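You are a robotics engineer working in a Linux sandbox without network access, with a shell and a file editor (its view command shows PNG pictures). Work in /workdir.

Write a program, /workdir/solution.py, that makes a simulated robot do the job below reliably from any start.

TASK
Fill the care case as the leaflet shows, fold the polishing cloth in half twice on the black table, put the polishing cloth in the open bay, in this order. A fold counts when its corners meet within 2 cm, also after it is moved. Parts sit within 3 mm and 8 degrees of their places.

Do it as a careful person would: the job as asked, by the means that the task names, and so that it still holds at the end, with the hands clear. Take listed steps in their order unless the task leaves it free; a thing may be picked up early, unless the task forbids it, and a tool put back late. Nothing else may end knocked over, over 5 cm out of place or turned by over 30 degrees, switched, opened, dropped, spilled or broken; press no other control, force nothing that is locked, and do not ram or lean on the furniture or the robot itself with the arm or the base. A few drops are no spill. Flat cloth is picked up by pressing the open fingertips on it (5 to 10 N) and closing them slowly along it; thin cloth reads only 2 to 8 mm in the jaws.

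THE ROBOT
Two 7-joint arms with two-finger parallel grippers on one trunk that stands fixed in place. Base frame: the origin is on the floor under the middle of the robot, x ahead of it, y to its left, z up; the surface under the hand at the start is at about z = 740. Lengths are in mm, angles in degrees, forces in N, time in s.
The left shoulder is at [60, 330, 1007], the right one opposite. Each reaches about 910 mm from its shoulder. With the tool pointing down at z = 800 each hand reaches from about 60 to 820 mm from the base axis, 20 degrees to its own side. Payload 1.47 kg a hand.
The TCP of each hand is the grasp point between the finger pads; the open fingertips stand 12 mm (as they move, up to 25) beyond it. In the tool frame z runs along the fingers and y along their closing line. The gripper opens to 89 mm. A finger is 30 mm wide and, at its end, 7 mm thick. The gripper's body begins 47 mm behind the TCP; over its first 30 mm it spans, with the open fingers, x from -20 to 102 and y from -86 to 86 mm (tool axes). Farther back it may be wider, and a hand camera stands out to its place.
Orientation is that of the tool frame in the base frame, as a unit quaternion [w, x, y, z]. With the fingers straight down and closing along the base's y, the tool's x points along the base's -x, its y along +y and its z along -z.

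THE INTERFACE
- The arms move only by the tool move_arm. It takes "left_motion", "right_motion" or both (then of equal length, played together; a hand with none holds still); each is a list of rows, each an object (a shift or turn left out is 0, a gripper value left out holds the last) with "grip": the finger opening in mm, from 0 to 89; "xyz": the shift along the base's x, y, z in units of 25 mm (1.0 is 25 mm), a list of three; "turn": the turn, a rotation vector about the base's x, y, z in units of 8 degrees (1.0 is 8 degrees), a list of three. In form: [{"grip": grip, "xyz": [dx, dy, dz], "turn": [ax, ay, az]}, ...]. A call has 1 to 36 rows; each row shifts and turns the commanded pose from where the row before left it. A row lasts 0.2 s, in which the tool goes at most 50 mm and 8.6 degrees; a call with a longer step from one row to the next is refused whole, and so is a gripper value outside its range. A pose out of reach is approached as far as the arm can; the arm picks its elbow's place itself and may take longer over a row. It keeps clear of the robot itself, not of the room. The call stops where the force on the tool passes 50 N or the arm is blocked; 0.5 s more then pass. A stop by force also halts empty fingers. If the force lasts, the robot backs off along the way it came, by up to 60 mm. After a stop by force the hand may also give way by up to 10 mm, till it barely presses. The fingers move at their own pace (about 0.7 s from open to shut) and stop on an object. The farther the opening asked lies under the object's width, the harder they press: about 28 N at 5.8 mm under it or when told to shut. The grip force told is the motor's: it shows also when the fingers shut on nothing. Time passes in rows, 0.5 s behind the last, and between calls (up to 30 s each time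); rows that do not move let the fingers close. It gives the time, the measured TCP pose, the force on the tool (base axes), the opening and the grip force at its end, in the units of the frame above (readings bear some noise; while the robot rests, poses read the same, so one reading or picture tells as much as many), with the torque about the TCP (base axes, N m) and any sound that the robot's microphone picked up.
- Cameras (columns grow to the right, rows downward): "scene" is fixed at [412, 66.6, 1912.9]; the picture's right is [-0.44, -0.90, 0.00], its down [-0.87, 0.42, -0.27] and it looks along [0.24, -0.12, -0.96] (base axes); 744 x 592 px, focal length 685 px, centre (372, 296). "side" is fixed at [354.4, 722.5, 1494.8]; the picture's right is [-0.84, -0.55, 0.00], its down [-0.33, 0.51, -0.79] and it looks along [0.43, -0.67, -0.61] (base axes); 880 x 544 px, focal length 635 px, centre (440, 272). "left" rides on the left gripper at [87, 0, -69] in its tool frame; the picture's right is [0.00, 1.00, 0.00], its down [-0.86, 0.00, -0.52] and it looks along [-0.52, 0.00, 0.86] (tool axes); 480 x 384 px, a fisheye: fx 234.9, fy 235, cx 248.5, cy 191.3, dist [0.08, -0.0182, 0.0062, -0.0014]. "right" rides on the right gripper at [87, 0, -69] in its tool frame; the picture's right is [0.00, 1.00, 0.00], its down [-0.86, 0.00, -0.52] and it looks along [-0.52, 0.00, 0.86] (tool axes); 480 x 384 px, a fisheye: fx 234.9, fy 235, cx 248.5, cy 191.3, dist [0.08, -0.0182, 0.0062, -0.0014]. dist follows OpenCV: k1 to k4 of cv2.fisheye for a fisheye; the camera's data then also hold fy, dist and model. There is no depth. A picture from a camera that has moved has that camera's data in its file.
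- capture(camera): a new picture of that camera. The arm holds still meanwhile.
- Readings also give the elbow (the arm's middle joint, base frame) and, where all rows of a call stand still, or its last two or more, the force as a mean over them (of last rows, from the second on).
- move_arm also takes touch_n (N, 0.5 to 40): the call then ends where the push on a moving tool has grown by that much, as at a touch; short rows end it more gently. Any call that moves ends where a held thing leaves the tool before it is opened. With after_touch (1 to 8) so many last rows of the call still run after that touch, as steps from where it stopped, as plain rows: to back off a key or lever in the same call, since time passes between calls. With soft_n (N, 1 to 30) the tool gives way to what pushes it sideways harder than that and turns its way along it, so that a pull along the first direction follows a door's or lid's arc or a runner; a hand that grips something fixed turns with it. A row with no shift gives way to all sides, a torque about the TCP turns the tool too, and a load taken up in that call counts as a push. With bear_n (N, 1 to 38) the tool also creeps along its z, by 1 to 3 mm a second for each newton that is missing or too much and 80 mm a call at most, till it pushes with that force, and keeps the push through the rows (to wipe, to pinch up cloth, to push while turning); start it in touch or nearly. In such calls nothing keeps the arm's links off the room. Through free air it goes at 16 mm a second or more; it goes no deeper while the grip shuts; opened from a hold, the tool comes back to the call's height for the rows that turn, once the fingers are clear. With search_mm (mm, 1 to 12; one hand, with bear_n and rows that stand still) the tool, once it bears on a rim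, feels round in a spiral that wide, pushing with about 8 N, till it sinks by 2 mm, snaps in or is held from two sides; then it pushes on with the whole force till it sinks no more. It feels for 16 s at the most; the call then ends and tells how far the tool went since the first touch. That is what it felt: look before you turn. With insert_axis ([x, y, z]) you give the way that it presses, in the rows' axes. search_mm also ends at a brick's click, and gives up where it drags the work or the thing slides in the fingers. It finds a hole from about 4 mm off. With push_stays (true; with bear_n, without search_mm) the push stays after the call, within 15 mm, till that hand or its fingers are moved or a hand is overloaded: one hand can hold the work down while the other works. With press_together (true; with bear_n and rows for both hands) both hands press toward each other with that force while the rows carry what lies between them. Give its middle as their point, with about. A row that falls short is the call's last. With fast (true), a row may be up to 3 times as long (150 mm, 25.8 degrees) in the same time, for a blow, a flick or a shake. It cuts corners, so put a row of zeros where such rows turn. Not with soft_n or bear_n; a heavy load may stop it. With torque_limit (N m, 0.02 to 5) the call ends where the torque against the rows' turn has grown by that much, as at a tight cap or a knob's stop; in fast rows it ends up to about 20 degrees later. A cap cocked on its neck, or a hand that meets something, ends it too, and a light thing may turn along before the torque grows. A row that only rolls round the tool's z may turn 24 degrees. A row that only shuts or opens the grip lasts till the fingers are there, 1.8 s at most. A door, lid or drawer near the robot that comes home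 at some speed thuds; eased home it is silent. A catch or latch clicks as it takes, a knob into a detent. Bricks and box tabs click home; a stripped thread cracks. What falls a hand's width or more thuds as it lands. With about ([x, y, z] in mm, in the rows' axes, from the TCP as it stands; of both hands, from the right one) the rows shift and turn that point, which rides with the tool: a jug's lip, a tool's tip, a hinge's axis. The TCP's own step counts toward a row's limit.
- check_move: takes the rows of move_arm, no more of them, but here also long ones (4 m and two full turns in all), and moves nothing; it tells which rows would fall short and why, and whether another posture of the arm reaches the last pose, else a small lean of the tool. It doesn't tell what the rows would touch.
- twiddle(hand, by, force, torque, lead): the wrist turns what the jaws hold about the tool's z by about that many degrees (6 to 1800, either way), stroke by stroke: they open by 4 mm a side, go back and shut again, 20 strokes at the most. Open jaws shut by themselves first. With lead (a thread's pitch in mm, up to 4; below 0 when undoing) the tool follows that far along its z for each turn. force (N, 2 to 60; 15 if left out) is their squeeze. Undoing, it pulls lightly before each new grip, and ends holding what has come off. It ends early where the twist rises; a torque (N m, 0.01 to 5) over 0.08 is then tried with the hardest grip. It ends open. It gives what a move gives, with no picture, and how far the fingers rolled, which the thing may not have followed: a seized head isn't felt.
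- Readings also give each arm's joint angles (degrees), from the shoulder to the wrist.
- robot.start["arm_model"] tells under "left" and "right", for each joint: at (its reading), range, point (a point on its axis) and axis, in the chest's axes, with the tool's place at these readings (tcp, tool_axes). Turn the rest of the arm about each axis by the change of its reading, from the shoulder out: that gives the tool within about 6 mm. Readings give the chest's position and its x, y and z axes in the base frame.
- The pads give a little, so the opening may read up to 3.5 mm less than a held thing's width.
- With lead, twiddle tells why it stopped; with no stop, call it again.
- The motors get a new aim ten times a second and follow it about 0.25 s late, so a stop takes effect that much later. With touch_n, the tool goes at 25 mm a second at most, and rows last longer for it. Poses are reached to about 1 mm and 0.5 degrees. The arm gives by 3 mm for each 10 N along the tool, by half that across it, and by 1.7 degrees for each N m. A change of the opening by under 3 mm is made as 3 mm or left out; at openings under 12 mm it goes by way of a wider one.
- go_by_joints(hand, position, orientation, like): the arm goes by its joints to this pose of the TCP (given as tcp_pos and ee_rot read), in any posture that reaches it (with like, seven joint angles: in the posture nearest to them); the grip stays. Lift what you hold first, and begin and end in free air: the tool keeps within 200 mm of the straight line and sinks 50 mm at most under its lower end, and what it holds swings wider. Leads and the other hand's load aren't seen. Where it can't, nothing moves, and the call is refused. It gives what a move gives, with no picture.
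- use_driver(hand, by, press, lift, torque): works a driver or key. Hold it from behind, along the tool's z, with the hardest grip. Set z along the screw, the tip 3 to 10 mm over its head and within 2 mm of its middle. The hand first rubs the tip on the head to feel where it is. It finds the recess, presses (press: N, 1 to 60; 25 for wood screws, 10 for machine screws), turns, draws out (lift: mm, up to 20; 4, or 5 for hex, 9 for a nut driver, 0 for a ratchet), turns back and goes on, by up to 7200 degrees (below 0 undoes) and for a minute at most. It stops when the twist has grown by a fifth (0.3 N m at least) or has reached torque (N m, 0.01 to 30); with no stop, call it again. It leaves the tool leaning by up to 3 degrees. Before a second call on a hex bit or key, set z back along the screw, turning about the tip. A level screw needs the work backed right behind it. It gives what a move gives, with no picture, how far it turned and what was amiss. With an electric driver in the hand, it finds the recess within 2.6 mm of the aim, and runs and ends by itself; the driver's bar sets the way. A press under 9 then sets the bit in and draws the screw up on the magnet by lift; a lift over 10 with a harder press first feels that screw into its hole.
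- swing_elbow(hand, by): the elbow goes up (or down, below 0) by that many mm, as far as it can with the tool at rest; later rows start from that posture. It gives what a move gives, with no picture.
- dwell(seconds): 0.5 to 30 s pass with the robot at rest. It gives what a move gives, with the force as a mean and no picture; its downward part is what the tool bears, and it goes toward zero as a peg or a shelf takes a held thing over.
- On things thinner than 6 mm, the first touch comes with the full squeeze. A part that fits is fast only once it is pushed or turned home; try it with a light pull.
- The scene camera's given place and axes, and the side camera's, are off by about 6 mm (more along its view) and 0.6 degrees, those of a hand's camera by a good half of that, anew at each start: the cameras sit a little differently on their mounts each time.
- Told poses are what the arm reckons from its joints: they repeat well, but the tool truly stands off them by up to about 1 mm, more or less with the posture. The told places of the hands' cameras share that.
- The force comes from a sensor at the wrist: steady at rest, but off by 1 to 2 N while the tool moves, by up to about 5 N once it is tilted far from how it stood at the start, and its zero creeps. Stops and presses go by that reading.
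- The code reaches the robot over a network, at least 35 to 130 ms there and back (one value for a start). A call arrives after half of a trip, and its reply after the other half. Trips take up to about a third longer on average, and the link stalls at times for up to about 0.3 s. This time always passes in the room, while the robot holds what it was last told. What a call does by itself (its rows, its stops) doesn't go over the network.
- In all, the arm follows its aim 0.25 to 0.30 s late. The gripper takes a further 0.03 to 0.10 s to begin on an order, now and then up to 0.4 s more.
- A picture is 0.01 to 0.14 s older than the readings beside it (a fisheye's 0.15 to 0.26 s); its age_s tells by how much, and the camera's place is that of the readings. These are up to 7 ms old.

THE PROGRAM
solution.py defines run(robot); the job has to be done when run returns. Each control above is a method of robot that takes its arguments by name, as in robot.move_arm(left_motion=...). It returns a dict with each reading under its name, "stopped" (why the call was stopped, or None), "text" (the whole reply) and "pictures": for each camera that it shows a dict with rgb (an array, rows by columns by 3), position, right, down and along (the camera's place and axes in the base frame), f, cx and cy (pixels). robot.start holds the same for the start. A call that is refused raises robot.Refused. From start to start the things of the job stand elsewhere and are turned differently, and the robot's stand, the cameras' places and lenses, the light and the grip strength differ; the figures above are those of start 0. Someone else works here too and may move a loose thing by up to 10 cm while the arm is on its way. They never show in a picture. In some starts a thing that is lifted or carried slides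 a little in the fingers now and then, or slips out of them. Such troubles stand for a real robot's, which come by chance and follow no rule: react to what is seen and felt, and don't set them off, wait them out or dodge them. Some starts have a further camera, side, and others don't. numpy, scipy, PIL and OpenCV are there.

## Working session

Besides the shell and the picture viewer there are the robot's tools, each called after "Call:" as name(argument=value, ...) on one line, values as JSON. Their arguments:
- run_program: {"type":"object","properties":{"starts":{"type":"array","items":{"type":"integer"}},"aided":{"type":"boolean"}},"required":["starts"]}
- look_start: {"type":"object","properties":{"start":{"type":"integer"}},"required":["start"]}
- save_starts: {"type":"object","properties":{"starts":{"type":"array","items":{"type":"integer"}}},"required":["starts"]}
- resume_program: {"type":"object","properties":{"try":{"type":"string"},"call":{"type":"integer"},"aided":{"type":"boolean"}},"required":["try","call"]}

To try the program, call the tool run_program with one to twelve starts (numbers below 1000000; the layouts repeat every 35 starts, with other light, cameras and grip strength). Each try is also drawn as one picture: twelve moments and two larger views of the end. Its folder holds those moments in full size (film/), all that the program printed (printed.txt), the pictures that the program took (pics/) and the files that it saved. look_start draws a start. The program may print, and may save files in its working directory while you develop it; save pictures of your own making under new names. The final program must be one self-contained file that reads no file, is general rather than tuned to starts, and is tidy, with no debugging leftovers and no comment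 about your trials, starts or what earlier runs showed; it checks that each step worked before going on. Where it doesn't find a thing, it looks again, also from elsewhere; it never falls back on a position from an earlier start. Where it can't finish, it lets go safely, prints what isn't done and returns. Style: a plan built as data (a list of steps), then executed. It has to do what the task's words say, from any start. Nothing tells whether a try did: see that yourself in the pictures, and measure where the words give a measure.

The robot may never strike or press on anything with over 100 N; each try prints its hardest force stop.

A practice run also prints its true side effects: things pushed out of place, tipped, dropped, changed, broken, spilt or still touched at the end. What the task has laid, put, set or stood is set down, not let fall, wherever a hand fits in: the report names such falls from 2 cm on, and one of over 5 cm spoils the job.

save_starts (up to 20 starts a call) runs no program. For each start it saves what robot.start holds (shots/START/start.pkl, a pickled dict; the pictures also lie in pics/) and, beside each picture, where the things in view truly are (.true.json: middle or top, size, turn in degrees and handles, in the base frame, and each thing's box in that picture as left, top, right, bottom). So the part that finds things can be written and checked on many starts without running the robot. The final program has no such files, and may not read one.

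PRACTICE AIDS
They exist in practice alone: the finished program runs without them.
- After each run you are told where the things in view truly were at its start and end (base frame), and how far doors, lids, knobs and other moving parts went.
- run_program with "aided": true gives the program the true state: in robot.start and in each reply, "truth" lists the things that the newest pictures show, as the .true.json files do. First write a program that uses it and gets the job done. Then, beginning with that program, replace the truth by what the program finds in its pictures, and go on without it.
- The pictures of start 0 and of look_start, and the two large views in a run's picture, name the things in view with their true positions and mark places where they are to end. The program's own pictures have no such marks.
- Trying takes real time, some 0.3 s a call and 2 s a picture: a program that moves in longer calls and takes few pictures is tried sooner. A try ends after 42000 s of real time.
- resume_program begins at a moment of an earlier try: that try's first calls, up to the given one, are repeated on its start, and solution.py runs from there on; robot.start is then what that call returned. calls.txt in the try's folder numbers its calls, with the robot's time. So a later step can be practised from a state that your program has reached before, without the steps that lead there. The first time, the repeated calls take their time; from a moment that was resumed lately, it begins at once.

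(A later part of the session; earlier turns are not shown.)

View /workdir/view/m273.png

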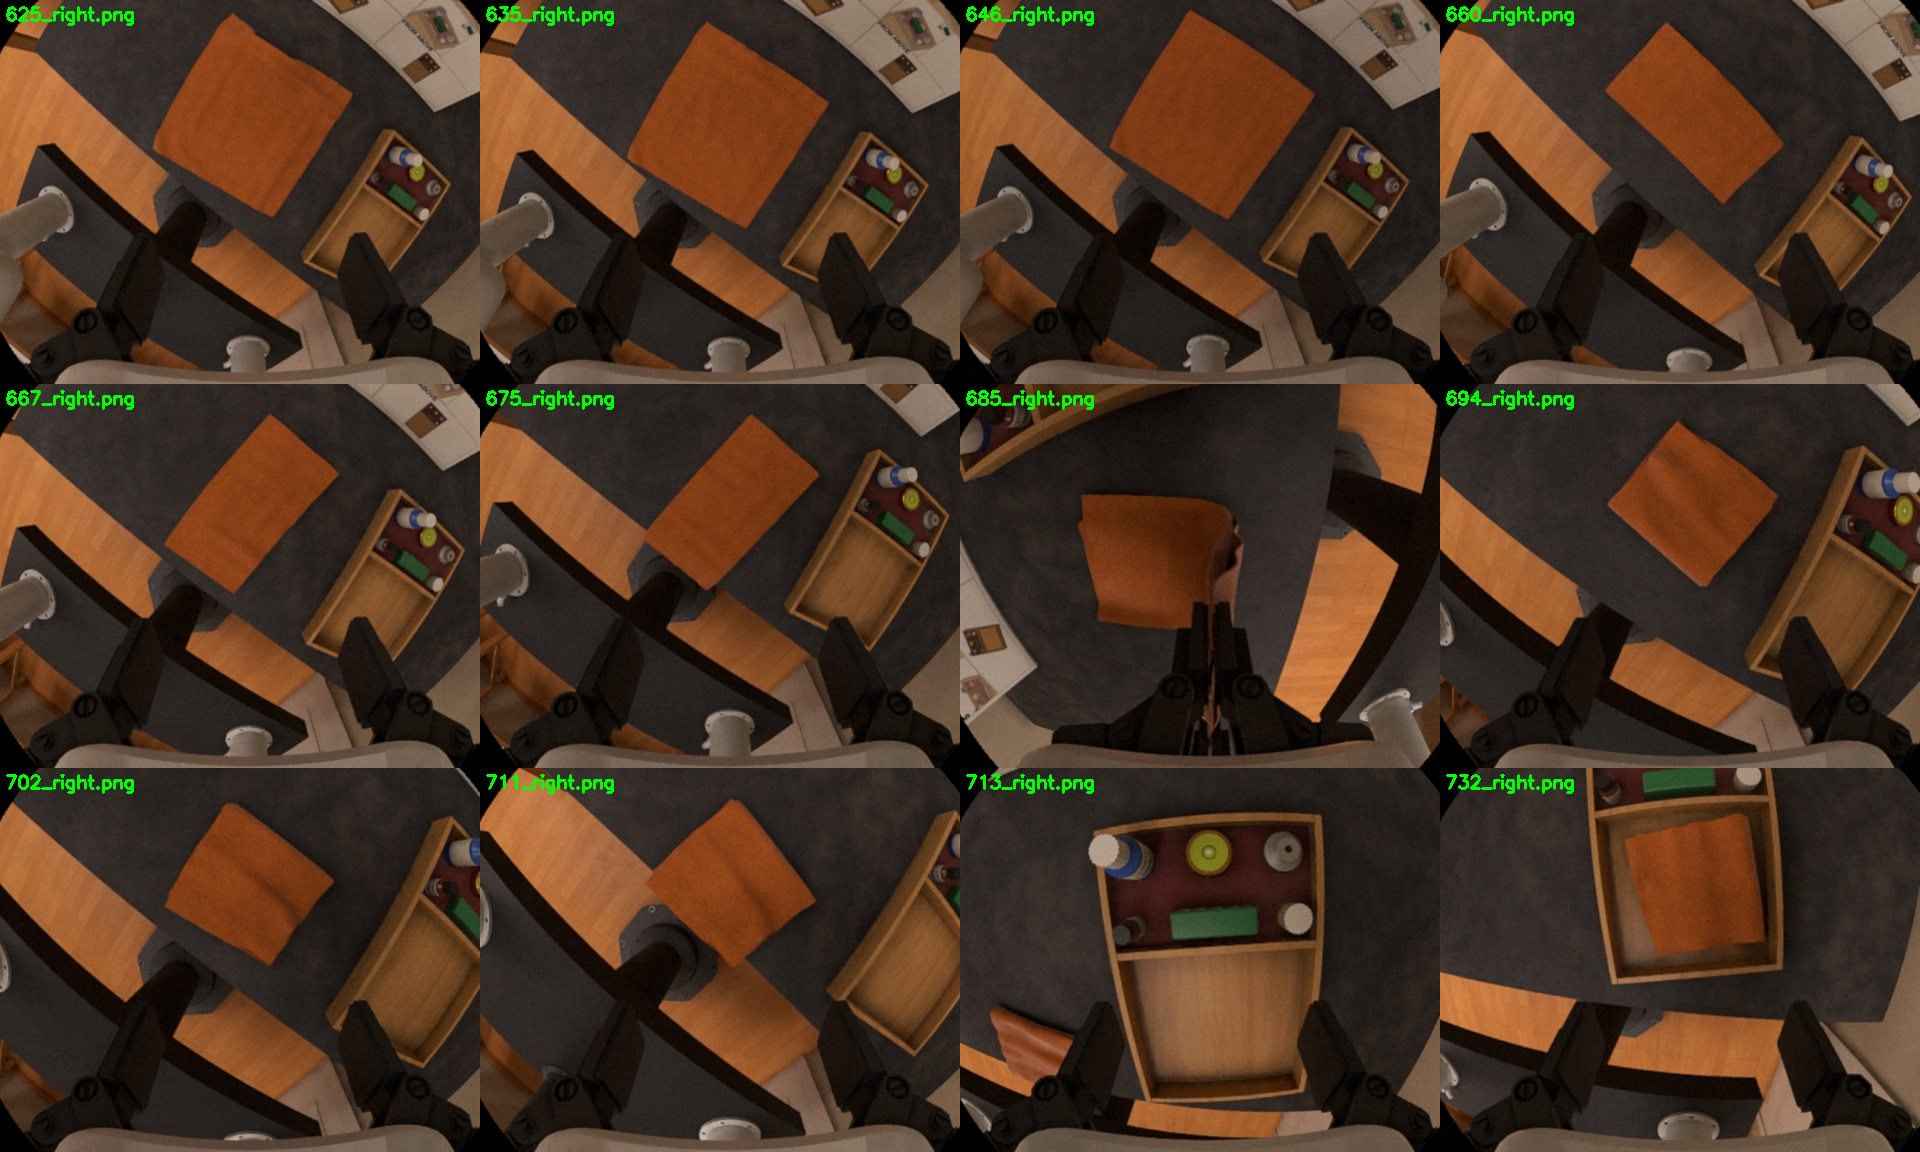

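View /workdir/runs/042_start269/film.png

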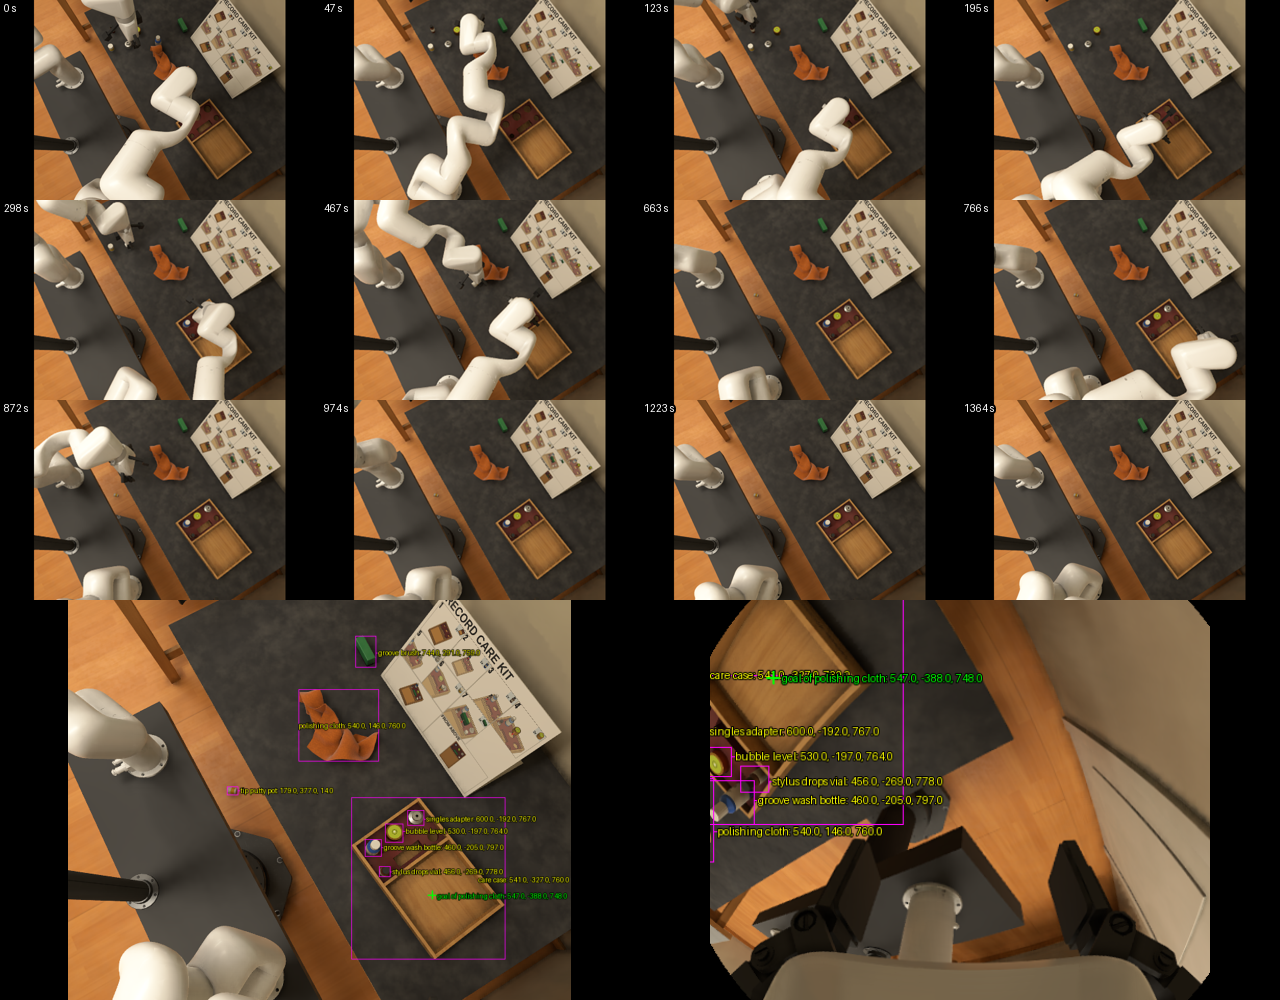

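```bash
cd /workdir; cat src/e_parts.py
```

```text
# ---------------------------------------------------------------- the parts

STEEP_PITCHES = [0, 8, -8, 16, -16, 24, -24, 30, -30, 36, -36]
ALL_PITCHES = STEEP_PITCHES + [sign * pitch for pitch in (44, 52, 60, 70, 90, 115, 128, 136, 144, 152, 165, 180) for sign in (1, -1)]
LETTING_GO, SEATED, NEARLY_SEATED, CAUGHT = 5.0, 2.6, 5.0, 16.0
TILTS = (0.0, 90.0, 180.0)
# Where a part is tried when it stands on its pocket's rim: along the fingers' width and along their closing line.
PROBES = sorted((2.2 * (i * heading(0.0) + j * heading(60.0)) for i, j in itertools.product(range(-4, 5), repeat=2)),
                key=lambda probe: norm(probe * [0.7, 1.0]))[1:21]
SPIRAL = [radius * heading(45.0 * i) for i, radius in enumerate([*np.linspace(0.0, 3.8, 7), *[3.8] * 9, 2.0, 0.0, 0.0, 0.0])]


@dataclass(frozen=True)
class Grip:
    """A way to hold a part: the angle from its downward axis to the fingers, and whether by the ends of its length."""
    part: Part
    pitch: float
    by_ends: bool = False

    @property
    def from_above(self):
        return abs(self.pitch) < 45.0

    @property
    def width(self):
        if self.from_above and not self.by_ends:
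            return 2.0 * next(band[3] for band in self.part.bands if band[1] > self.part.grip_height + 2.0)
        return 2.0 * self.part.half[0 if self.by_ends else 1]

    def poses(self, placement, yaw_near):
        """The hand's poses all round the part at which its closing line is about level."""
        part = self.part
        spins = np.arange(0.0, 360.0, 180.0 if part.long else 15.0) + 90.0 * self.by_ends
        spot = placement.to_room([0.0, 0.0, part.grip_height - part.height / 2 if self.from_above else 1.0])
        depth = (0.0 if self.from_above else min(6.0, part.half[1] - 9.0)) - tip_length(self.width)
        for spin in spins:
            rot = placement.rot * Rotation.from_euler("xyz", [180.0, self.pitch, spin], degrees=True)
            _, closing, finger = rot.as_matrix().T
            if abs(closing[2]) < (0.45 if part.long else 0.2) and finger[2] < -0.3:
                yield Pose.of(spot + depth * finger, rot, yaw_near)


@dataclass(frozen=True)
class Stance:
    """A hand's pose at a part, how far its fingers open there, and how far it must stay above that pose."""
    cost: float
    pose: Pose
    gap: float
    short: float
    placement: Placement


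@dataclass(frozen=True)
class Transfer:
    hand: str
    grip: Grip
    pick: Stance
    put: Stance
    into_case: bool


class Kit:
    """Finds the parts and brings them into their pockets."""

    def __init__(self, bench):
        self.bench, self.body = bench, bench.body
        self.places = {}
        self.upset = set()
        self.doubts = []
        self.heap = np.zeros((0, 3))
        self.lost_at = None
        self.holding = None
        self.misses, self.pressed, self.leeway = 0, False, SEATED

    # -- looking

    def note(self, part, placement):
        self.places[part] = placement
        self.bench.things[part] = placement.to_room(part.skin)

    def forget(self, part, xy):
        """From now on the part may be anywhere about this place, and may have fallen over."""
        self.places.pop(part, None)
        self.bench.things.pop(part, None)
        self.upset.add(part)
        self.lost_at = xy[:2]

    def scan(self, view, wanted=None):
        """Note the parts that a picture shows upright, and the wanted one however it lies."""
        bench, room, sight = self.bench, self.bench.room, Sight(view)
        near = view.dist is not None
        grid = Grid(view.pos, 330.0, 4.0) if near else room.grid(4.0)
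        tilts = {part: TILTS if part is wanted else (0.0,) for part in bench.missing
                 if part is wanted or part not in self.upset}
        for part, find in spot_parts(sight, room, tilts, {p: p.seated(room.case) for p in bench.seated}, grid).items():
            before = self.places.get(part)
            doubted = any(p is part and norm(pos[:2] - find.placement.pos[:2]) < 30.0 for p, pos in self.doubts)
            if before is None:
                trusted = find.likeness > (0.7 if doubted else LEAST_LIKENESS)
            else:
                trusted = near and not doubted and find.likeness > SURE_LIKENESS and norm(before.pos - view.pos) < 420.0
            if trusted:
                self.note(part, find.placement)
        return sight

    def views_of_table(self):
        """Pictures from the scene camera and from the hands, first of where a part was lost."""
        body, room = self.body, self.bench.room
        spots = [(np.array([room.near + ahead, room.left - aside]), 400.0) for aside in range(210, 1200, 290)
                 for ahead in (130.0, 340.0)]
        if self.lost_at is not None:
            spots = [(self.lost_at, 330.0)] + sorted(spots, key=lambda spot: norm(spot[0] - self.lost_at))
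        for i, (xy, distance) in enumerate(spots):
            if i == (self.lost_at is not None):
                yield self.bench.overlook()
            hand = "left" if xy[1] > 0.0 else "right"
            pose = body.viewpoint(hand, at(xy, TABLE_Z), distance)
            if body.spans(hand, pose) and self.bench.clearance(pose, OPEN) > 10.0:
                body.park([OTHER[hand]])
                yield body.look_from(hand, pose)

    def take_stock(self):
        """Find the heap of cloth and the parts, before anything is carried past them."""
        for i, view in enumerate(itertools.islice(self.views_of_table(), 7)):
            self.scan(view)
            if i == 0:
                self.heap = heap_points(find_cloth(view, self.bench.room, TABLE_Z + 12.0, 3.0)[0])
            if i >= 2 and len(self.places) == len(self.bench.missing):
                break

    def search(self, part):
        for view in self.views_of_table():
            self.scan(view, part if part in self.upset else None)
            if part in self.places:
                return
        self.doubts = []
        self.upset.add(part)
        raise Trouble(f"the {part.name} is nowhere to be seen")

    def measure(self, hand, part, hovers):
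        """Look closely from two poses. Returns whether the part is there and now known well enough to be taken."""
        room, sights = self.bench.room, []
        for pose in hovers:
            expected = self.places[part]
            self.bench.fly(hand, pose, OPEN, rest=1)
            sights.append(self.scan(self.body.look(hand)))
            if norm(self.places[part].pos - expected.pos) > 25.0:
                return False
        xy = self.places[part].pos[:2]
        upright = [find_near(sight, room, part, 0.0, xy, 20.0) for sight in sights]
        if (part not in self.upset and self.on_bare_table(xy) and min(find.likeness for find in upright) > LEAST_LIKENESS
                and norm(upright[0].placement.pos - upright[1].placement.pos) < 16.0):
            self.note(part, cross_bearings(sights, part, [find.placement for find in upright]))
            return True
        find = self.examine(part, sights, xy)
        if find.likeness < LEAST_LIKENESS:
            self.give_up_place(part)
        if find.likeness > LEAST_LIKENESS * (1.0 if self.on_bare_table(xy) else 0.4):
            self.note(part, find.placement)
        return part in self.places

    def examine(self, part, sights, xy):
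        """How a part lies that may have fallen over or onto something."""
        guesses = [find_near(sight, self.bench.room, part, tilt, xy, 30.0).placement for sight in sights for tilt in TILTS]
        guesses += [end_for_end(sight, part, guess) for sight, guess in zip(sights, guesses[1::3])]
        fits = sorted((fit_level(sights, part, guess) for guess in guesses), key=partial(credit, sights, part), reverse=True)
        if self.on_bare_table(fits[0].placement.pos):
            return fits[0]
        return triangulate(sights, part, [find.placement for find in fits])

    def give_up_place(self, part):
        self.doubts.append((part, self.places[part].pos))
        self.forget(part, self.places[part].pos)

    def on_bare_table(self, xy):
        return self.bench.room.case.outside(xy, CASE_HALF) > 10.0 and self.off_heap(xy) > 5.0

    def off_heap(self, xy):
        return np.linalg.norm(self.heap[:, :2] - xy[..., None, :2], axis=-1).min(-1, initial=999.0)

    # -- planning

    def stance(self, hand, grip, placement, taking):
        """The least awkward pose for taking or for leaving a part, or None."""
        body, bench, part = self.body, self.bench, grip.part
        out = body.outward(hand, placement.pos)
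        support = bench.room.support(placement.pos[:2], part)
        sunk = support == FLOOR_Z and bench.room.case.to_local(placement.pos)[1] > DIVIDER_Y
        options = ([(24.0, 0.0, 0.0), (12.0, 0.0, 2.0), (6.0, 0.0, 4.0), (6.0, 5.0, 7.0)] if taking else
                   [(LETTING_GO, short, short / 3.0) for short in (0.0, 3.0, 6.0, 9.0)[:4 if sunk else 1]])
        found = []
        for pose in grip.poses(placement, out):
            if not (body.reaches(hand, pose) and body.spans(hand, pose.raised(50.0), 2.0)):
                continue
            for wider, short, cost in options:
                gap, low = min(grip.width + wider, OPEN), pose.raised(short)
                room = min(bench.clearance(p, gap, [part]) for p in (low, low.raised(30.0)))
                if room > 1.2 and hand_points(low, grip.width)[:, 2].min() > (INSERT_Z if sunk else support) + 0.8:
                    cost += (norm(pose.lean) / 10.0 + abs(pose.yaw - out) / 70.0 + abs(pose.yaw - body.aim[hand].yaw) / 150.0
                             + max(5.0 - room, 0.0) / 1.5 + max(4.0 - hand_clearance(low, gap, self.heap), 0.0) / 3.0)
                    found.append(Stance(cost, pose, gap, short, placement))
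                    break
        return min(found, key=lambda stance: stance.cost, default=None)

    def free_spots(self, hand, part, near):
        """Places on the bare table, with room all round, that this hand and the right one reach."""
        bench = self.bench
        places = Grid([bench.room.near + 250.0, 0.0], np.array([200.0, 600.0]), 20.0).xy.reshape(-1, 2)
        far = {h: np.linalg.norm(places - self.body.shoulder[h][:2], axis=1) for h in HANDS}
        places = places[bench.room.free(places, 45.0) & (far["right"] > 380.0) & (np.maximum(far["right"], far[hand]) < 675.0)]
        things = np.concatenate([self.heap] + [points[::4] for thing, points in bench.things.items() if thing is not part])
        room = np.minimum(np.linalg.norm(places[:, None] - things[:, :2], axis=-1).min(1), bench.room.inside(places) + 10.0)
        order = np.argsort(np.linalg.norm(places - near[:2], axis=1) + 10.0 * np.maximum(55.0 + part.half[0] - room, 0.0))
        return places[order[room[order] > part.half[0] + 12.0]][:24:8]

    def grips(self, part, pitches):
        return [Grip(part, pitch, by_ends) for pitch in pitches for by_ends in (False, True)[:1 + bool(part.long)]]

    def best_transfer(self, hand, grips, placement, goals, into_case=False):
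        """The least awkward way to take a part from a placement to the first possible one of these goals, or None."""
        best = (np.inf, None)
        for grip in grips:
            if placement.tilt < 5.0 and abs(grip.pitch) / 5.0 > best[0]:
                break
            pick = self.stance(hand, grip, placement, True)
            put = pick and next(filter(None, (self.stance(hand, grip, goal, False) for goal in goals)), None)
            if put and pick.cost + put.cost + 4.0 * grip.by_ends < best[0]:
                best = (pick.cost + put.cost + 4.0 * grip.by_ends, Transfer(hand, grip, pick, put, into_case))
        return best[1]

    def seatings(self, part):
        """The grips with which a part can be brought into its pocket, each with the hand's stance there."""
        seat = part.seated(self.bench.room.case)
        stances = {grip: stance for grip in self.grips(part, STEEP_PITCHES) if (stance := self.stance("right", grip, seat, False))}
        if not stances:
            raise Trouble(f"the hand does not fit at the pocket of the {part.name}")
        return {grip: stance for grip, stance in stances.items() if abs(grip.pitch) <= part.most_pitch} or stances

    def hands_by_distance(self, part):
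        return sorted(HANDS, key=lambda hand: norm(self.places[part].pos - self.body.shoulder[hand]))

    def plan(self, part):
        """A transfer into the pocket; failing that, one to a place from which the part can be seated or righted; or None."""
        now, seating = self.places[part], list(self.seatings(part))
        transfer = self.best_transfer("right", seating, now, [part.seated(self.bench.room.case)], True) if now.tilt < 20.0 else None
        next_grips = {0.0: seating, 90.0: self.grips(part, [-60]), 180.0: self.grips(part, [-152])}
        for tilt, hand in itertools.product(TILTS, self.hands_by_distance(part)):
            if transfer is None and tilt < now.tilt + 45.0:
                goals = (part.resting(xy, TABLE_Z, self.body.outward("right", xy) + turn, tilt)
                         for xy in self.free_spots(hand, part, now.pos)
                         for turn in (range(0, 360, 45) if tilt else range(0, 180, 45) if part.long else [0.0]))
                useful = (goal for goal in goals if any(self.stance("right", grip, goal, True) for grip in next_grips[tilt]))
                transfer = self.best_transfer(hand, self.grips(part, ALL_PITCHES), now, list(itertools.islice(useful, 8)))
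        return transfer

    # -- handling

    def is_seated(self, part):
        return part in self.bench.seated

    def advance(self, part):
        """Bring a part into its pocket, or to a place from which that can be done."""
        hand, transfer = self.close_in(part)
        off = self.places[part].pos - part.seated(self.bench.room.case).pos
        if not self.pressed and norm(off[:2]) < 8.0 and off[2] < 12.0 and self.places[part].tilt < 24.0:
            self.press_home(part, min(self.seatings(part).values(), key=lambda stance: stance.cost).pose)
        elif transfer is None or self.misses >= 3:
            self.shove(hand, part)
        else:
            self.take(transfer)
            self.carry(transfer)
            (self.insert if transfer.into_case else self.set_down)(transfer)

    def hovers(self, hand, part, transfer):
        """Two poses over the part from which the hand's camera sees it at a slant and from different sides."""
        body, middle = self.body, self.places[part].pos
        tip = at(middle, max(self.bench.things[part][:, 2].max() + 25.0, TABLE_Z + 70.0))
        pick = transfer.pick.pose if transfer else body.reaching(hand, tip, body.outward(hand, tip))
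        poses = [body.reaching(hand, tip + [0.0, 0.0, higher], pick.yaw + turn, lean=lean)
                 for lean in (np.zeros(2), pick.lean) for higher in (0.0, 50.0) for turn in range(-120, 121, 40)]
        poses = [p for p in poses if body.reaches(hand, p) and self.bench.clearance(p, OPEN) > 10.0]
        if not poses and not transfer:
            self.give_up_place(part)
            raise Trouble(f"the {part.name} seems to be out of reach")

        def merit(pair):
            first, last = (unit(pose.pos + pose.axes @ CAMERA_AT - middle)[:2] for pose in pair)
            turning = abs(body.aim[hand].yaw - pair[0].yaw) + abs(pair[0].yaw - pair[1].yaw) + abs(pair[1].yaw - pick.yaw)
            awkward = turning + sum(pose.pos[2] + norm(pose.lean) for pose in pair)
            return min(norm(first), norm(last), 0.42) * min(abs(across(unit(first)) @ unit(last)), 0.9) - awkward / 4000.0

        return max(itertools.product(poses or [body.lifted(hand, pick, tip[2] - pick.tip()[2])], repeat=2), key=merit)

    def close_in(self, part):
        """Bring a hand over the part and measure it from there. Returns the hand and its transfer, if there is one.

        The hand that will take the part measures it, unless each hand's measure keeps calling for the other.
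        """
        body = self.body
        for looks in range(6):
            if part not in self.places:
                self.search(part)
            first = self.plan(part)
            hand = first.hand if first else self.hands_by_distance(part)[0]
            if body.is_wound(hand):
                body.park([hand])
            hovers = self.hovers(hand, part, first)
            if hand == "right" or body.aim["right"].pos[1] > -150.0 or not all(
                    body.apart({"left": hover, "right": body.aim["right"]}) for hover in hovers):
                body.park([OTHER[hand]])
            if self.measure(hand, part, hovers):
                transfer = self.plan(part)
                if transfer is None or transfer.hand == hand:
                    return hand, transfer
                if looks >= 2:
                    body.park([hand])
                    return transfer.hand, transfer
        raise Trouble(f"the {part.name} is not where it was seen")

    def shoves(self, hand, part, top):
        """The shifts by which a part may be drawn toward its pocket or toward open ground, the most useful first."""
        bench, case = self.bench, self.bench.room.case
        points, middle = bench.things[part][::5, :2], self.places[part].pos
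        in_case = case.outside(middle, CASE_HALF) < 0.0
        if norm(case.to_room(part.pocket) - middle[:2]) < 20.0:
            way = case.to_room(part.pocket) - top[:2]
        elif in_case:
            way = case.to_room([0.0, BAY_Y]) - top[:2]
        else:
            way = next(iter(self.free_spots(hand, part, middle)), self.body.shoulder[hand][:2]) - top[:2]
        others = KDTree(np.concatenate([skin[:, :2] for thing, skin in bench.things.items() if thing is not part]))

        def use(shift):
            return 0.3 * shift @ unit(way) + (0.0 if in_case else min(others.query(points + shift / 2)[0].min(), 30.0))

        shifts = [heading(bearing(way) + turn) * np.clip(norm(way), 10.0, 34.0) for turn in range(0, 360, 30)]
        return sorted((shift for shift in shifts if bench.room.inside(middle[:2] + shift) > min(bench.room.inside(middle), 40.0) - 1.0),
                      key=use, reverse=True)

    def shove(self, hand, part):
        """Press lightly on a part that can't be taken as it lies, and draw it along."""
        body, bench = self.body, self.bench
        points, middle = bench.things[part], self.places[part].pos
        top = points[points[:, 2] > points[:, 2].max() - 2.0].mean(0)
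        leans = [np.zeros(2), *(20.0 * heading(90.0 * i) for i in range(4))]
        options = ((body.reaching(hand, top + at(-shift / 4, 20.0), body.aim[hand].yaw + turn, lean=lean).raised(-20.0), at(shift, 0.0))
                   for shift in self.shoves(hand, part, top) for lean in leans for turn in sorted(range(-180, 181, 30), key=abs))
        pose, shift = next(((p, shift) for p, shift in options if body.reaches(hand, p)
                            and all(bench.clearance(q, 0.0, [part]) > 1.5 for q in (p, p.shifted(shift)))), (None, None))
        self.misses, self.pressed = 0, False
        if pose is None:
            self.give_up_place(part)
            raise Trouble(f"no hand gets at the {part.name} where it is")
        bench.fly(hand, pose.raised(20.0), 0.0, rest=2)
        self.forget(part, middle + shift)
        if body.move({hand: pose.raised(-12.0)}, speed=25.0, touch_n=3.0):
            body.press({hand: [pose.shifted(share * shift) for share in [*np.linspace(0.0, 1.0, 12), 1.0, 1.0]]}, [0.0] * 14, 3.0)
        body.rise([hand], CLEAR_Z)

    def has_hold(self, transfer):
        return -4.6 < self.body.gap(transfer.hand) - transfer.grip.width < 6.0

    def take(self, transfer):
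        body, hand, grip, pick = self.body, transfer.hand, transfer.grip, transfer.pick
        above = pick.pose.raised(self.bench.things[grip.part][:, 2].max() + 14.0 - pick.pose.tip(pick.gap)[2])
        self.bench.fly(hand, above, pick.gap)
        body.trim(hand, above)
        self.forget(grip.part, pick.pose.pos)
        self.misses, self.pressed = self.misses + 1, False
        if body.move({hand: pick.pose.raised(pick.short)}, speed=25.0, touch_n=6.0):
            raise Trouble(f"the hand met something on its way down to the {grip.part.name}")
        body.set_grip(hand, [grip.width - 6.0])
        if not self.has_hold(transfer):
            raise Trouble(f"the fingers closed without the {grip.part.name}")
        self.holding, self.misses = transfer, 0

    def carry(self, transfer):
        """Take the part to just above its goal, no higher than the things on the way ask for."""
        body, bench, hand, pick = self.body, self.bench, transfer.hand, transfer.pick
        start, end = body.aim[hand], transfer.put.pose
        load = (pick.placement.to_room(transfer.grip.part.skin[::5]) - start.pos) @ start.axes
        things = KDTree(np.concatenate([self.heap, *bench.things.values()]))

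        def risen(pose, floor):
            return pose.raised(floor - (pose.pos + load @ pose.axes.T)[:, 2].min())

        def clear(pose):
            return (things.query(pose.pos + load @ pose.axes.T)[0].min() > 18.0
                    and bench.clearance(pose, transfer.grip.width) > 3.0)

        shares = np.linspace(0.0, 1.0, 3 + int(max(norm(end.pos - start.pos) / 25.0, abs(end.yaw - start.yaw) / 12.0)))
        for bow in (0.0, 70.0, 140.0):
            way = [start.toward(end, s).shifted([-bow * np.sin(np.pi * s), 0.0, 0.0]) for s in shares]
            floors = np.array([next((z for z in (765.0, 800.0, 828.0, 866.0) if clear(risen(p, z))), np.inf) for p in way])
            if np.isfinite(floors[1:-1]).all():
                break
        floors = ndimage.maximum_filter1d(np.minimum(floors, 866.0), 3)
        floors = np.minimum(np.maximum.accumulate(floors), np.maximum.accumulate(floors[::-1])[::-1])
        way = [body.lifted(hand, pose, risen(pose, floor).pos[2] - pose.pos[2]) for pose, floor in zip(way, floors)]
        body.move({hand: way[0]}, speed=100.0)
        body.move({hand: way[1:]}, speed=180.0, rest=1)

    def lower(self, hand, pose, above, short=0.0):
        """Lower the held part by touch. Returns how far above the pose the hand has stopped."""
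        body = self.body
        body.move({hand: pose.raised(above)}, speed=80.0)
        body.trim(hand, pose.raised(above))
        body.move({hand: pose.raised(short or -5.0)}, speed=25.0, touch_n=4.0)
        return body.measured(hand).pos[2] - pose.pos[2]

    def release(self, transfer):
        body, hand = self.body, transfer.hand
        body.set_grip(hand, [min(transfer.grip.width + LETTING_GO + 8.0 * (not transfer.into_case), OPEN)])
        self.holding = None
        top = transfer.put.placement.to_room(transfer.grip.part.skin)[:, 2].max()
        body.move({hand: body.aim[hand].raised(top + 30.0 - body.aim[hand].tip()[2])}, speed=80.0)

    def set_down(self, transfer):
        high = self.lower(transfer.hand, transfer.put.pose, 20.0)
        self.release(transfer)
        self.note(transfer.grip.part, transfer.put.placement)
        if abs(high) < 4.0 and transfer.put.placement.tilt < 1.0:
            self.upset.discard(transfer.grip.part)

    def insert(self, transfer):
        """Look at the case once more, lower the part into its pocket, and make sure that it is down."""
        body, bench, part, put = self.body, self.bench, transfer.grip.part, transfer.put
        if not bench.follow_case(body.look("right"), 4.0):
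            self.put_aside()
            bench.find_case()
            return
        goal = part.seated(bench.room.case)
        pose = min(transfer.grip.poses(goal, put.pose.yaw), key=lambda p: abs(p.yaw - put.pose.yaw))
        pose = pose.raised(transfer.pick.short)
        high = self.sink(pose, max(put.short - transfer.pick.short, 0.0))
        if high > 12.0:
            raise Trouble(f"the {part.name} does not go into its pocket")
        self.release(transfer)
        self.note(part, goal.nudged(np.array([0.0, 0.0, max(high, 0.0), 0.0, 0.0, 0.0])))
        self.press_home(part, pose)

    def sink(self, pose, short):
        """Lower the held part into its pocket, trying round about while it stands on the rim. Returns its height."""
        body = self.body
        rim = self.lower("right", pose, INSERT_Z - FLOOR_Z + 16.0, short)
        there, high = pose, rim
        for probe in PROBES:
            if high < max(12.0, rim - 7.0):
                break
            there = pose.shifted(at(probe @ Frame(np.zeros(2), pose.yaw).axes, 0.0))
            body.move({"right": [body.aim["right"].at_height(pose.pos[2] + rim + 2.5), there.raised(rim + 2.5)]},
                      speed=30.0, rest=1)
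            body.move({"right": there.raised(short or -5.0)}, speed=20.0, touch_n=5.0)
            high = body.measured("right").pos[2] - pose.pos[2]
        if short + 2.0 < high < max(12.0, rim - 7.0):
            body.move({"right": there.raised(short or -5.0)}, speed=20.0, touch_n=10.0)
        return body.measured("right").pos[2] - pose.pos[2]

    def press_home(self, part, pose):
        """Press on the part in its pocket with shut fingers, a long one at both ends. It is seated once it is felt to be down.

        The arm's own reckoning of its height may be off: a small excess is put up with once the part has been set in anew.
        """
        bench = self.bench
        self.body.park(["left"])
        for _ in range(3):
            bench.check_case()
            heights = [self.press_on(at(bench.room.case.to_room(np.add(part.pocket, [along, 0.0])), FLOOR_Z + part.height), pose)
                       for along in (-0.65 * part.long, 0.65 * part.long)[:1 + bool(part.long)]]
            if np.abs(heights).max() < self.leeway:
                del self.places[part]
                bench.seated.append(part)
                bench.note_case(bench.room.case)
                self.pressed = False
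                return
            if not any(SEATED <= high < CAUGHT for high in heights):
                break
        if np.abs(heights).max() < NEARLY_SEATED:
            self.leeway = min(self.leeway + 1.5, NEARLY_SEATED)
        self.pressed = True
        self.upset.add(part)

    def press_on(self, spot, pose):
        """How far above a spot the fingers are stopped. A part that is caught a little high is then rubbed round."""
        body, top = self.body, Pose.by_tip(spot, pose.yaw, pose.lean)
        top = top.shifted(15.0 * min(norm(pose.lean) / 10.0, 1.0) * np.sign(top.axes[2, 0]) * top.axes[:, 0])
        self.bench.fly("right", top.raised(26.0), 0.0, rest=2)
        body.move({"right": top.raised(-7.0)}, speed=25.0, touch_n=8.0)
        high = body.measured("right").pos[2] - top.pos[2]
        if SEATED <= high < CAUGHT:
            body.press({"right": [top.shifted(at(xy, 0.0)) for xy in SPIRAL]}, [0.0] * len(SPIRAL), 4.0)
        body.move({"right": top.raised(30.0)}, speed=80.0)
        return high

    def put_aside(self):
        """Stand the held part on a free spot of the table."""
        transfer = self.holding
        hand, grip, part = transfer.hand, transfer.grip, transfer.grip.part
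        here = self.body.aim[hand]
        goals = [part.resting(xy, TABLE_Z, bearing(transfer.put.placement.rot.apply([1.0, 0.0, 0.0])),
                              transfer.put.placement.tilt) for xy in self.free_spots(hand, part, transfer.pick.pose.pos)]
        put = next(filter(None, (self.stance(hand, grip, goal, False) for goal in goals)), transfer.pick)
        transfer = replace(transfer, put=put, into_case=False)
        height = CLEAR_Z + 60.0
        self.body.move({hand: [self.body.lifted(hand, p, height - p.tip()[2]) for p in (here, put.pose)]}, speed=180.0)
        self.set_down(transfer)

    def let_go(self):
        """After a trouble: set down a part that is still held, or note where it got lost, and lift the hands."""
        body, transfer = self.body, self.holding
        if transfer and self.has_hold(transfer) and not body.slipped:
            self.put_aside()
        elif transfer:
            self.lost_at, self.doubts = body.aim[transfer.hand].pos[:2], []
        self.holding = None
        for hand in HANDS:
            if body.aim[hand].tip()[2] < CLEAR_Z - 1.0:
                body.set_grip(hand, [min(body.gap(hand) + 12.0, OPEN)])
                body.rise([hand], CLEAR_Z)
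```

```bash
cd /workdir; cmp solution.py exp/clean_042.py && echo unchanged
```

```text
unchanged
```

Call:
run_program(starts=[277,278,279,280])

```text
start 277: the program ran to its end; ended at 831 s after 408 calls; force stops 0; side effects: none; picture: runs/043_start277/film.png
truly, at the start (base frame, mm): care case middle [673.0, -401.0, 760.0], turned 47.0 degrees; groove wash bottle middle [639.0, 471.0, 789.0], turned -52.0 degrees; stylus drops vial middle [586.0, 247.0, 770.0], turned 56.0 degrees; bubble level middle [753.0, 71.0, 756.0], turned -14.0 degrees; singles adapter middle [484.0, 278.0, 759.0], turned 180.0 degrees; tip putty pot middle [462.0, 349.0, 760.0], turned 30.0 degrees; groove brush middle [754.0, 161.0, 759.0], turned -123.0 degrees; polishing cloth middle [565.0, -15.0, 758.0], its own corners [[554.0, 99.0, 741.0], [553.0, 1.0, 741.0], [660.0, -135.0, 744.0], [485.0, 0.0, 741.0]], 27% lying open; black table top [750.0, -20.0, 740.0], turned -90.0 degrees; open bay top [717.0, -442.0, 748.0], turned 47.0 degrees
truly, at the end (base frame, mm): care case middle [673.0, -401.0, 760.0], turned 47.0 degrees; groove wash bottle middle [530.0, -362.0, 797.0], turned -104.0 degrees; stylus drops vial middle [570.0, -414.0, 778.0], turned 122.0 degrees; bubble level middle [577.0, -313.0, 764.0], turned 75.0 degrees; singles adapter middle [626.0, -260.0, 767.0], turned 169.0 degrees; tip putty pot middle [677.0, -299.0, 768.0], turned -56.0 degrees; groove brush middle [625.0, -356.0, 767.0], turned -133.0 degrees; polishing cloth middle [713.0, -436.0, 752.0], its own corners [[612.0, -448.0, 750.0], [611.0, -446.0, 754.0], [612.0, -444.0, 755.0], [615.0, -447.0, 749.0]], 26% lying open; black table top [750.0, -20.0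, 740.0], turned -90.0 degrees; open bay top [717.0, -442.0, 748.0], turned 47.0 degrees
seat the wash bottle: stopped in row 14 (left hand): the held thing left the tool; the commanded pose is now the measured one
seat the bubble level: stopped in row 4 (right hand): the held thing left the tool; the commanded pose is now the measured one
All done.

start 278: the program ran to its end; ended at 1189 s after 553 calls; force stops 0; side effects: none; picture: runs/043_start278/film.png
truly, at the start (base frame, mm): care case middle [603.0, -344.0, 760.0], turned -175.0 degrees; groove wash bottle middle [428.0, 98.0, 789.0], turned 164.0 degrees; stylus drops vial middle [770.0, 294.0, 770.0], turned -2.0 degrees; bubble level middle [693.0, 171.0, 756.0], turned 174.0 degrees; singles adapter middle [536.0, 245.0, 759.0], turned -44.0 degrees; tip putty pot middle [686.0, 94.0, 760.0], turned -7.0 degrees; groove brush middle [558.0, 342.0, 759.0], turned -61.0 degrees; polishing cloth middle [521.0, -25.0, 761.0], its own corners [[487.0, 93.0, 741.0], [518.0, -21.0, 741.0], [643.0, -72.0, 741.0], [436.0, -45.0, 741.0]], 24% lying open; black table top [700.0, -70.0, 740.0], turned -90.0 degrees; open bay top [598.0, -283.0, 748.0], turned -175.0 degrees
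truly, at the end (base frame, mm): care case middle [603.0, -344.0, 760.0], turned -175.0 degrees; groove wash bottle middle [686.0, -466.0, 797.0], turned 110.0 degrees; stylus drops vial middle [689.0, -401.0, 778.0], turned -50.0 degrees; bubble level middle [616.0, -472.0, 764.0], turned 77.0 degrees; singles adapter middle [546.0, -480.0, 767.0], turned 172.0 degrees; tip putty pot middle [532.0, -417.0, 768.0], turned 61.0 degrees; groove brush middle [609.0, -410.0, 767.0], turned 5.0 degrees; polishing cloth middle [608.0, -284.0, 753.0], its own corners [[538.0, -356.0, 750.0], [531.0, -346.0, 749.0], [551.0, -354.0, 771.0], [529.0, -351.0, 752.0]], 27% lying open; black table top [700.0, -70.0, 740.0], turned -90.0 degrees; open bay top [598.0, -283.0, 748.0], turned -175.0 degrees
All done.

start 279: the program ran to its end; ended at 809 s after 400 calls; force stops 0; side effects: none; picture: runs/043_start279/film.png
truly, at the start (base frame, mm): care case middle [657.0, -374.0, 760.0], turned 146.0 degrees; groove wash bottle middle [832.0, 431.0, 789.0], turned 126.0 degrees; stylus drops vial middle [532.0, 385.0, 770.0], turned 112.0 degrees; bubble level middle [797.0, 34.0, 756.0], turned -145.0 degrees; singles adapter middle [706.0, 234.0, 759.0], turned -146.0 degrees; tip putty pot middle [494.0, 122.0, 760.0], turned 77.0 degrees; groove brush middle [555.0, 239.0, 759.0], turned 157.0 degrees; polishing cloth middle [647.0, 14.0, 760.0], its own corners [[623.0, 128.0, 741.0], [639.0, 21.0, 741.0], [758.0, -75.0, 750.0], [559.0, 18.0, 741.0]], 26% lying open; black table top [800.0, -70.0, 740.0], turned -90.0 degrees; open bay top [692.0, -324.0, 748.0], turned 146.0 degrees
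truly, at the end (base frame, mm): care case middle [657.0, -374.0, 760.0], turned 146.0 degrees; groove wash bottle middle [642.0, -522.0, 797.0], turned -22.0 degrees; stylus drops vial middle [687.0, -474.0, 778.0], turned 41.0 degrees; bubble level middle [584.0, -482.0, 764.0], turned 74.0 degrees; singles adapter middle [527.0, -441.0, 767.0], turned -106.0 degrees; tip putty pot middle [556.0, -385.0, 768.0], turned 28.0 degrees; groove brush middle [621.0, -428.0, 767.0], turned 145.0 degrees; polishing cloth middle [707.0, -319.0, 755.0], its own corners [[681.0, -225.0, 751.0], [674.0, -221.0, 757.0], [677.0, -221.0, 758.0], [682.0, -226.0, 749.0]], 25% lying open; black table top [800.0, -70.0, 740.0], turned -90.0 degrees; open bay top [692.0, -324.0, 748.0], turned 146.0 degrees
seat the singles adapter: stopped in row 7 (left hand): the held thing left the tool; the commanded pose is now the measured one
All done.

start 280: the program ran to its end; ended at 839 s after 408 calls; force stops 0; side effects: none; picture: runs/043_start280/film.png
truly, at the start (base frame, mm): care case middle [758.0, -396.0, 760.0], turned 158.0 degrees; groove wash bottle middle [469.0, 211.0, 789.0], turned 116.0 degrees; stylus drops vial middle [594.0, 289.0, 770.0], turned -48.0 degrees; bubble level middle [817.0, 415.0, 756.0], turned 175.0 degrees; singles adapter middle [726.0, 257.0, 759.0], turned -72.0 degrees; tip putty pot middle [594.0, 40.0, 760.0], turned -169.0 degrees; groove brush middle [570.0, 207.0, 759.0], turned 5.0 degrees; polishing cloth middle [684.0, 67.0, 761.0], its own corners [[615.0, 151.0, 741.0], [677.0, 60.0, 741.0], [824.0, 16.0, 746.0], [610.0, 63.0, 743.0]], 24% lying open; black table top [800.0, -70.0, 740.0], turned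 -90.0 degrees; open bay top [781.0, -339.0, 748.0], turned 158.0 degrees
truly, at the end (base frame, mm): care case middle [758.0, -396.0, 760.0], turned 158.0 degrees; groove wash bottle middle [775.0, -542.0, 797.0], turned 65.0 degrees; stylus drops vial middle [808.0, -487.0, 778.0], turned -121.0 degrees; bubble level middle [711.0, -517.0, 764.0], turned -128.0 degrees; singles adapter middle [646.0, -492.0, 767.0], turned -155.0 degrees; tip putty pot middle [662.0, -428.0, 768.0], turned 156.0 degrees; groove brush middle [734.0, -458.0, 767.0], turned -22.0 degrees; polishing cloth middle [787.0, -334.0, 752.0], its own corners [[738.0, -244.0, 751.0], [739.0, -246.0, 749.0], [735.0, -249.0, 755.0], [736.0, -248.0, 752.0]], 27% lying open; black table top [800.0, -70.0, 740.0], turned -90.0 degrees; open bay top [781.0, -339.0, 748.0], turned 158.0 degrees
All done.
```

```bash
cd /workdir
python - <<'E'
import cv2,glob,numpy as np
fs=sorted(glob.glob('runs/043_start278/pics/*.png'))[-12:]
ims=[]
for f in fs:
    im=cv2.resize(cv2.imread(f),(480,384)); cv2.putText(im,f.split('/')[-1],(5,20),0,0.6,(0,255,0),2); ims.append(im)
cv2.imwrite('view/m278.png',np.vstack([np.hstack(ims[i:i+4]) for i in (0,4,8)]))
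E
```

```text
(no output)
```

View /workdir/view/m278.png

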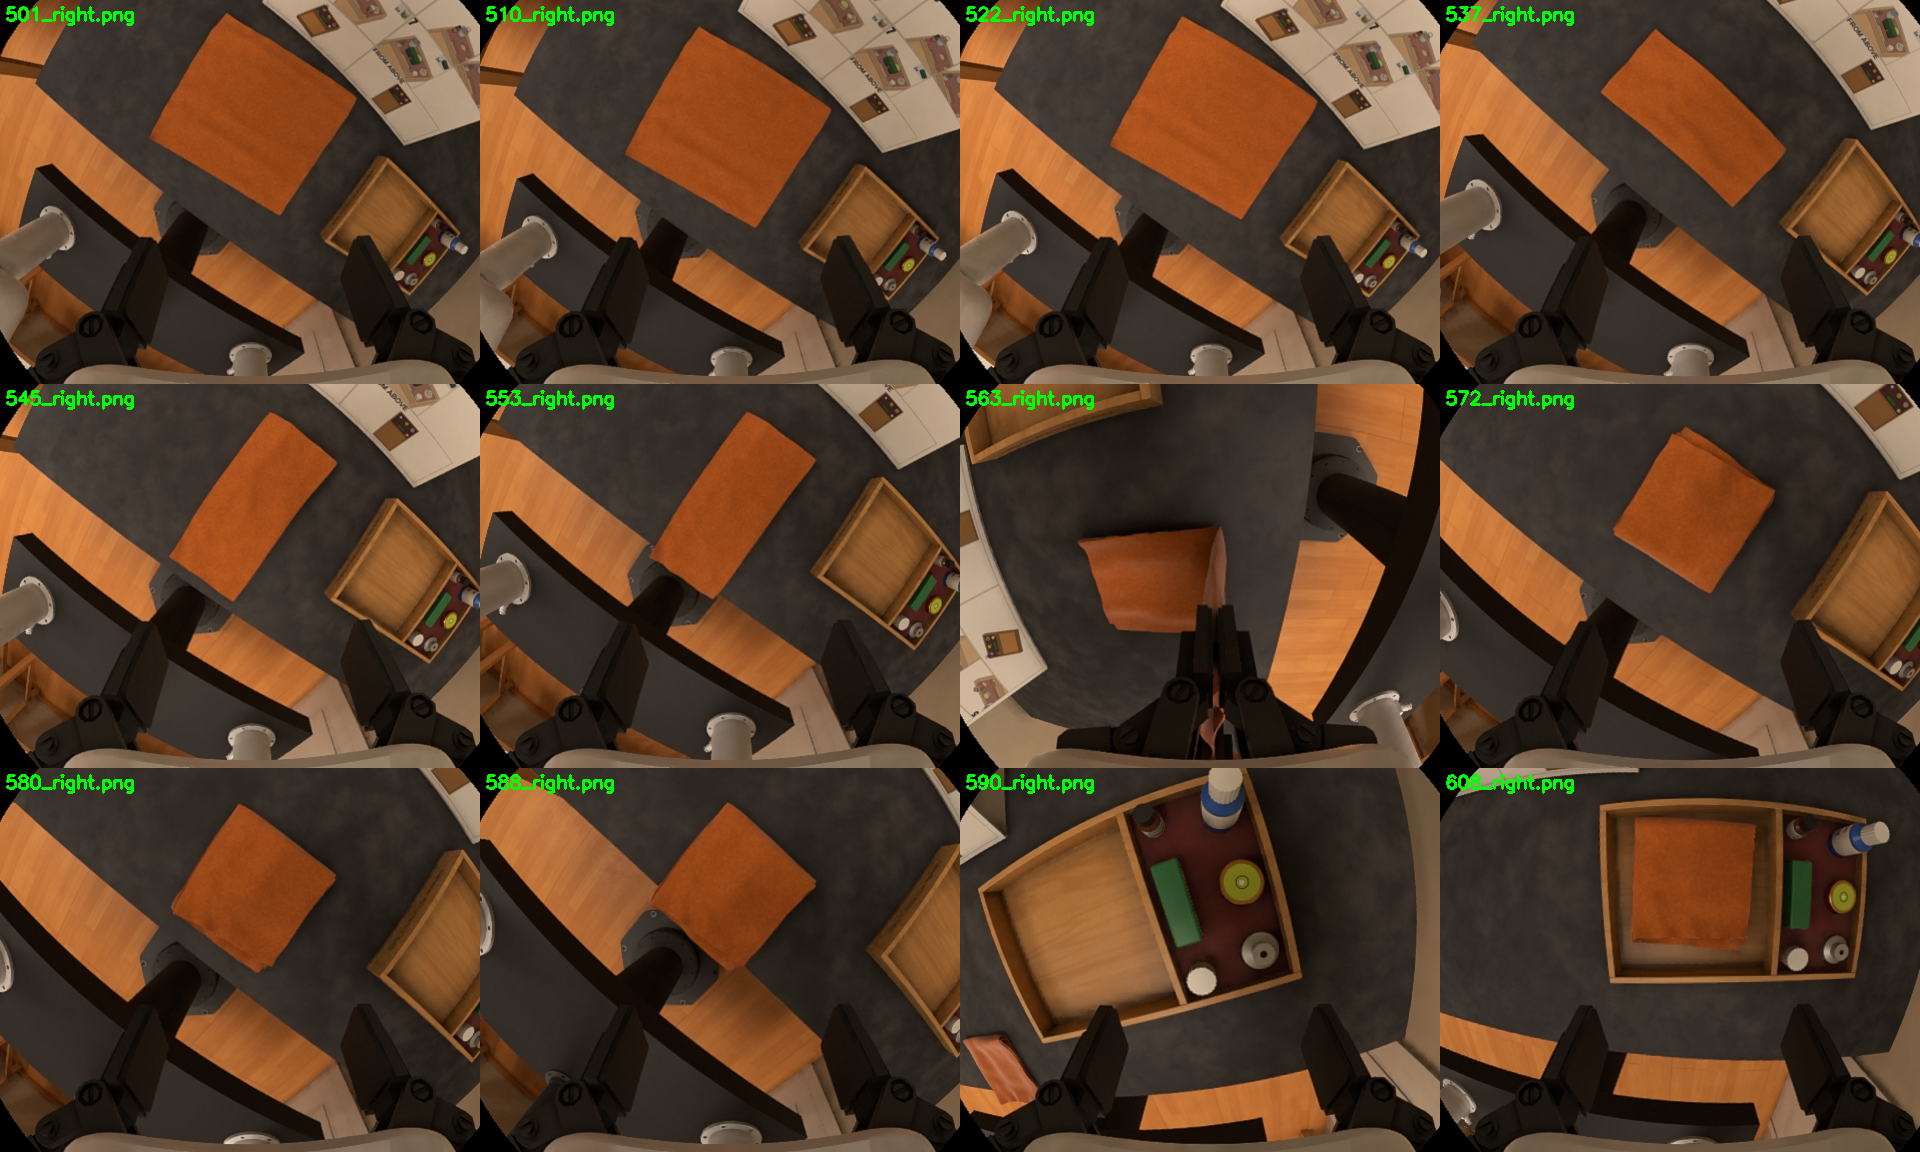

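```bash
cd /workdir; cmp solution.py exp/clean_042.py && echo unchanged; ls runs | grep -E "start(281|282|284|285|286|290|292|293)$" || echo "none tried"
```

```text
unchanged
none tried
```

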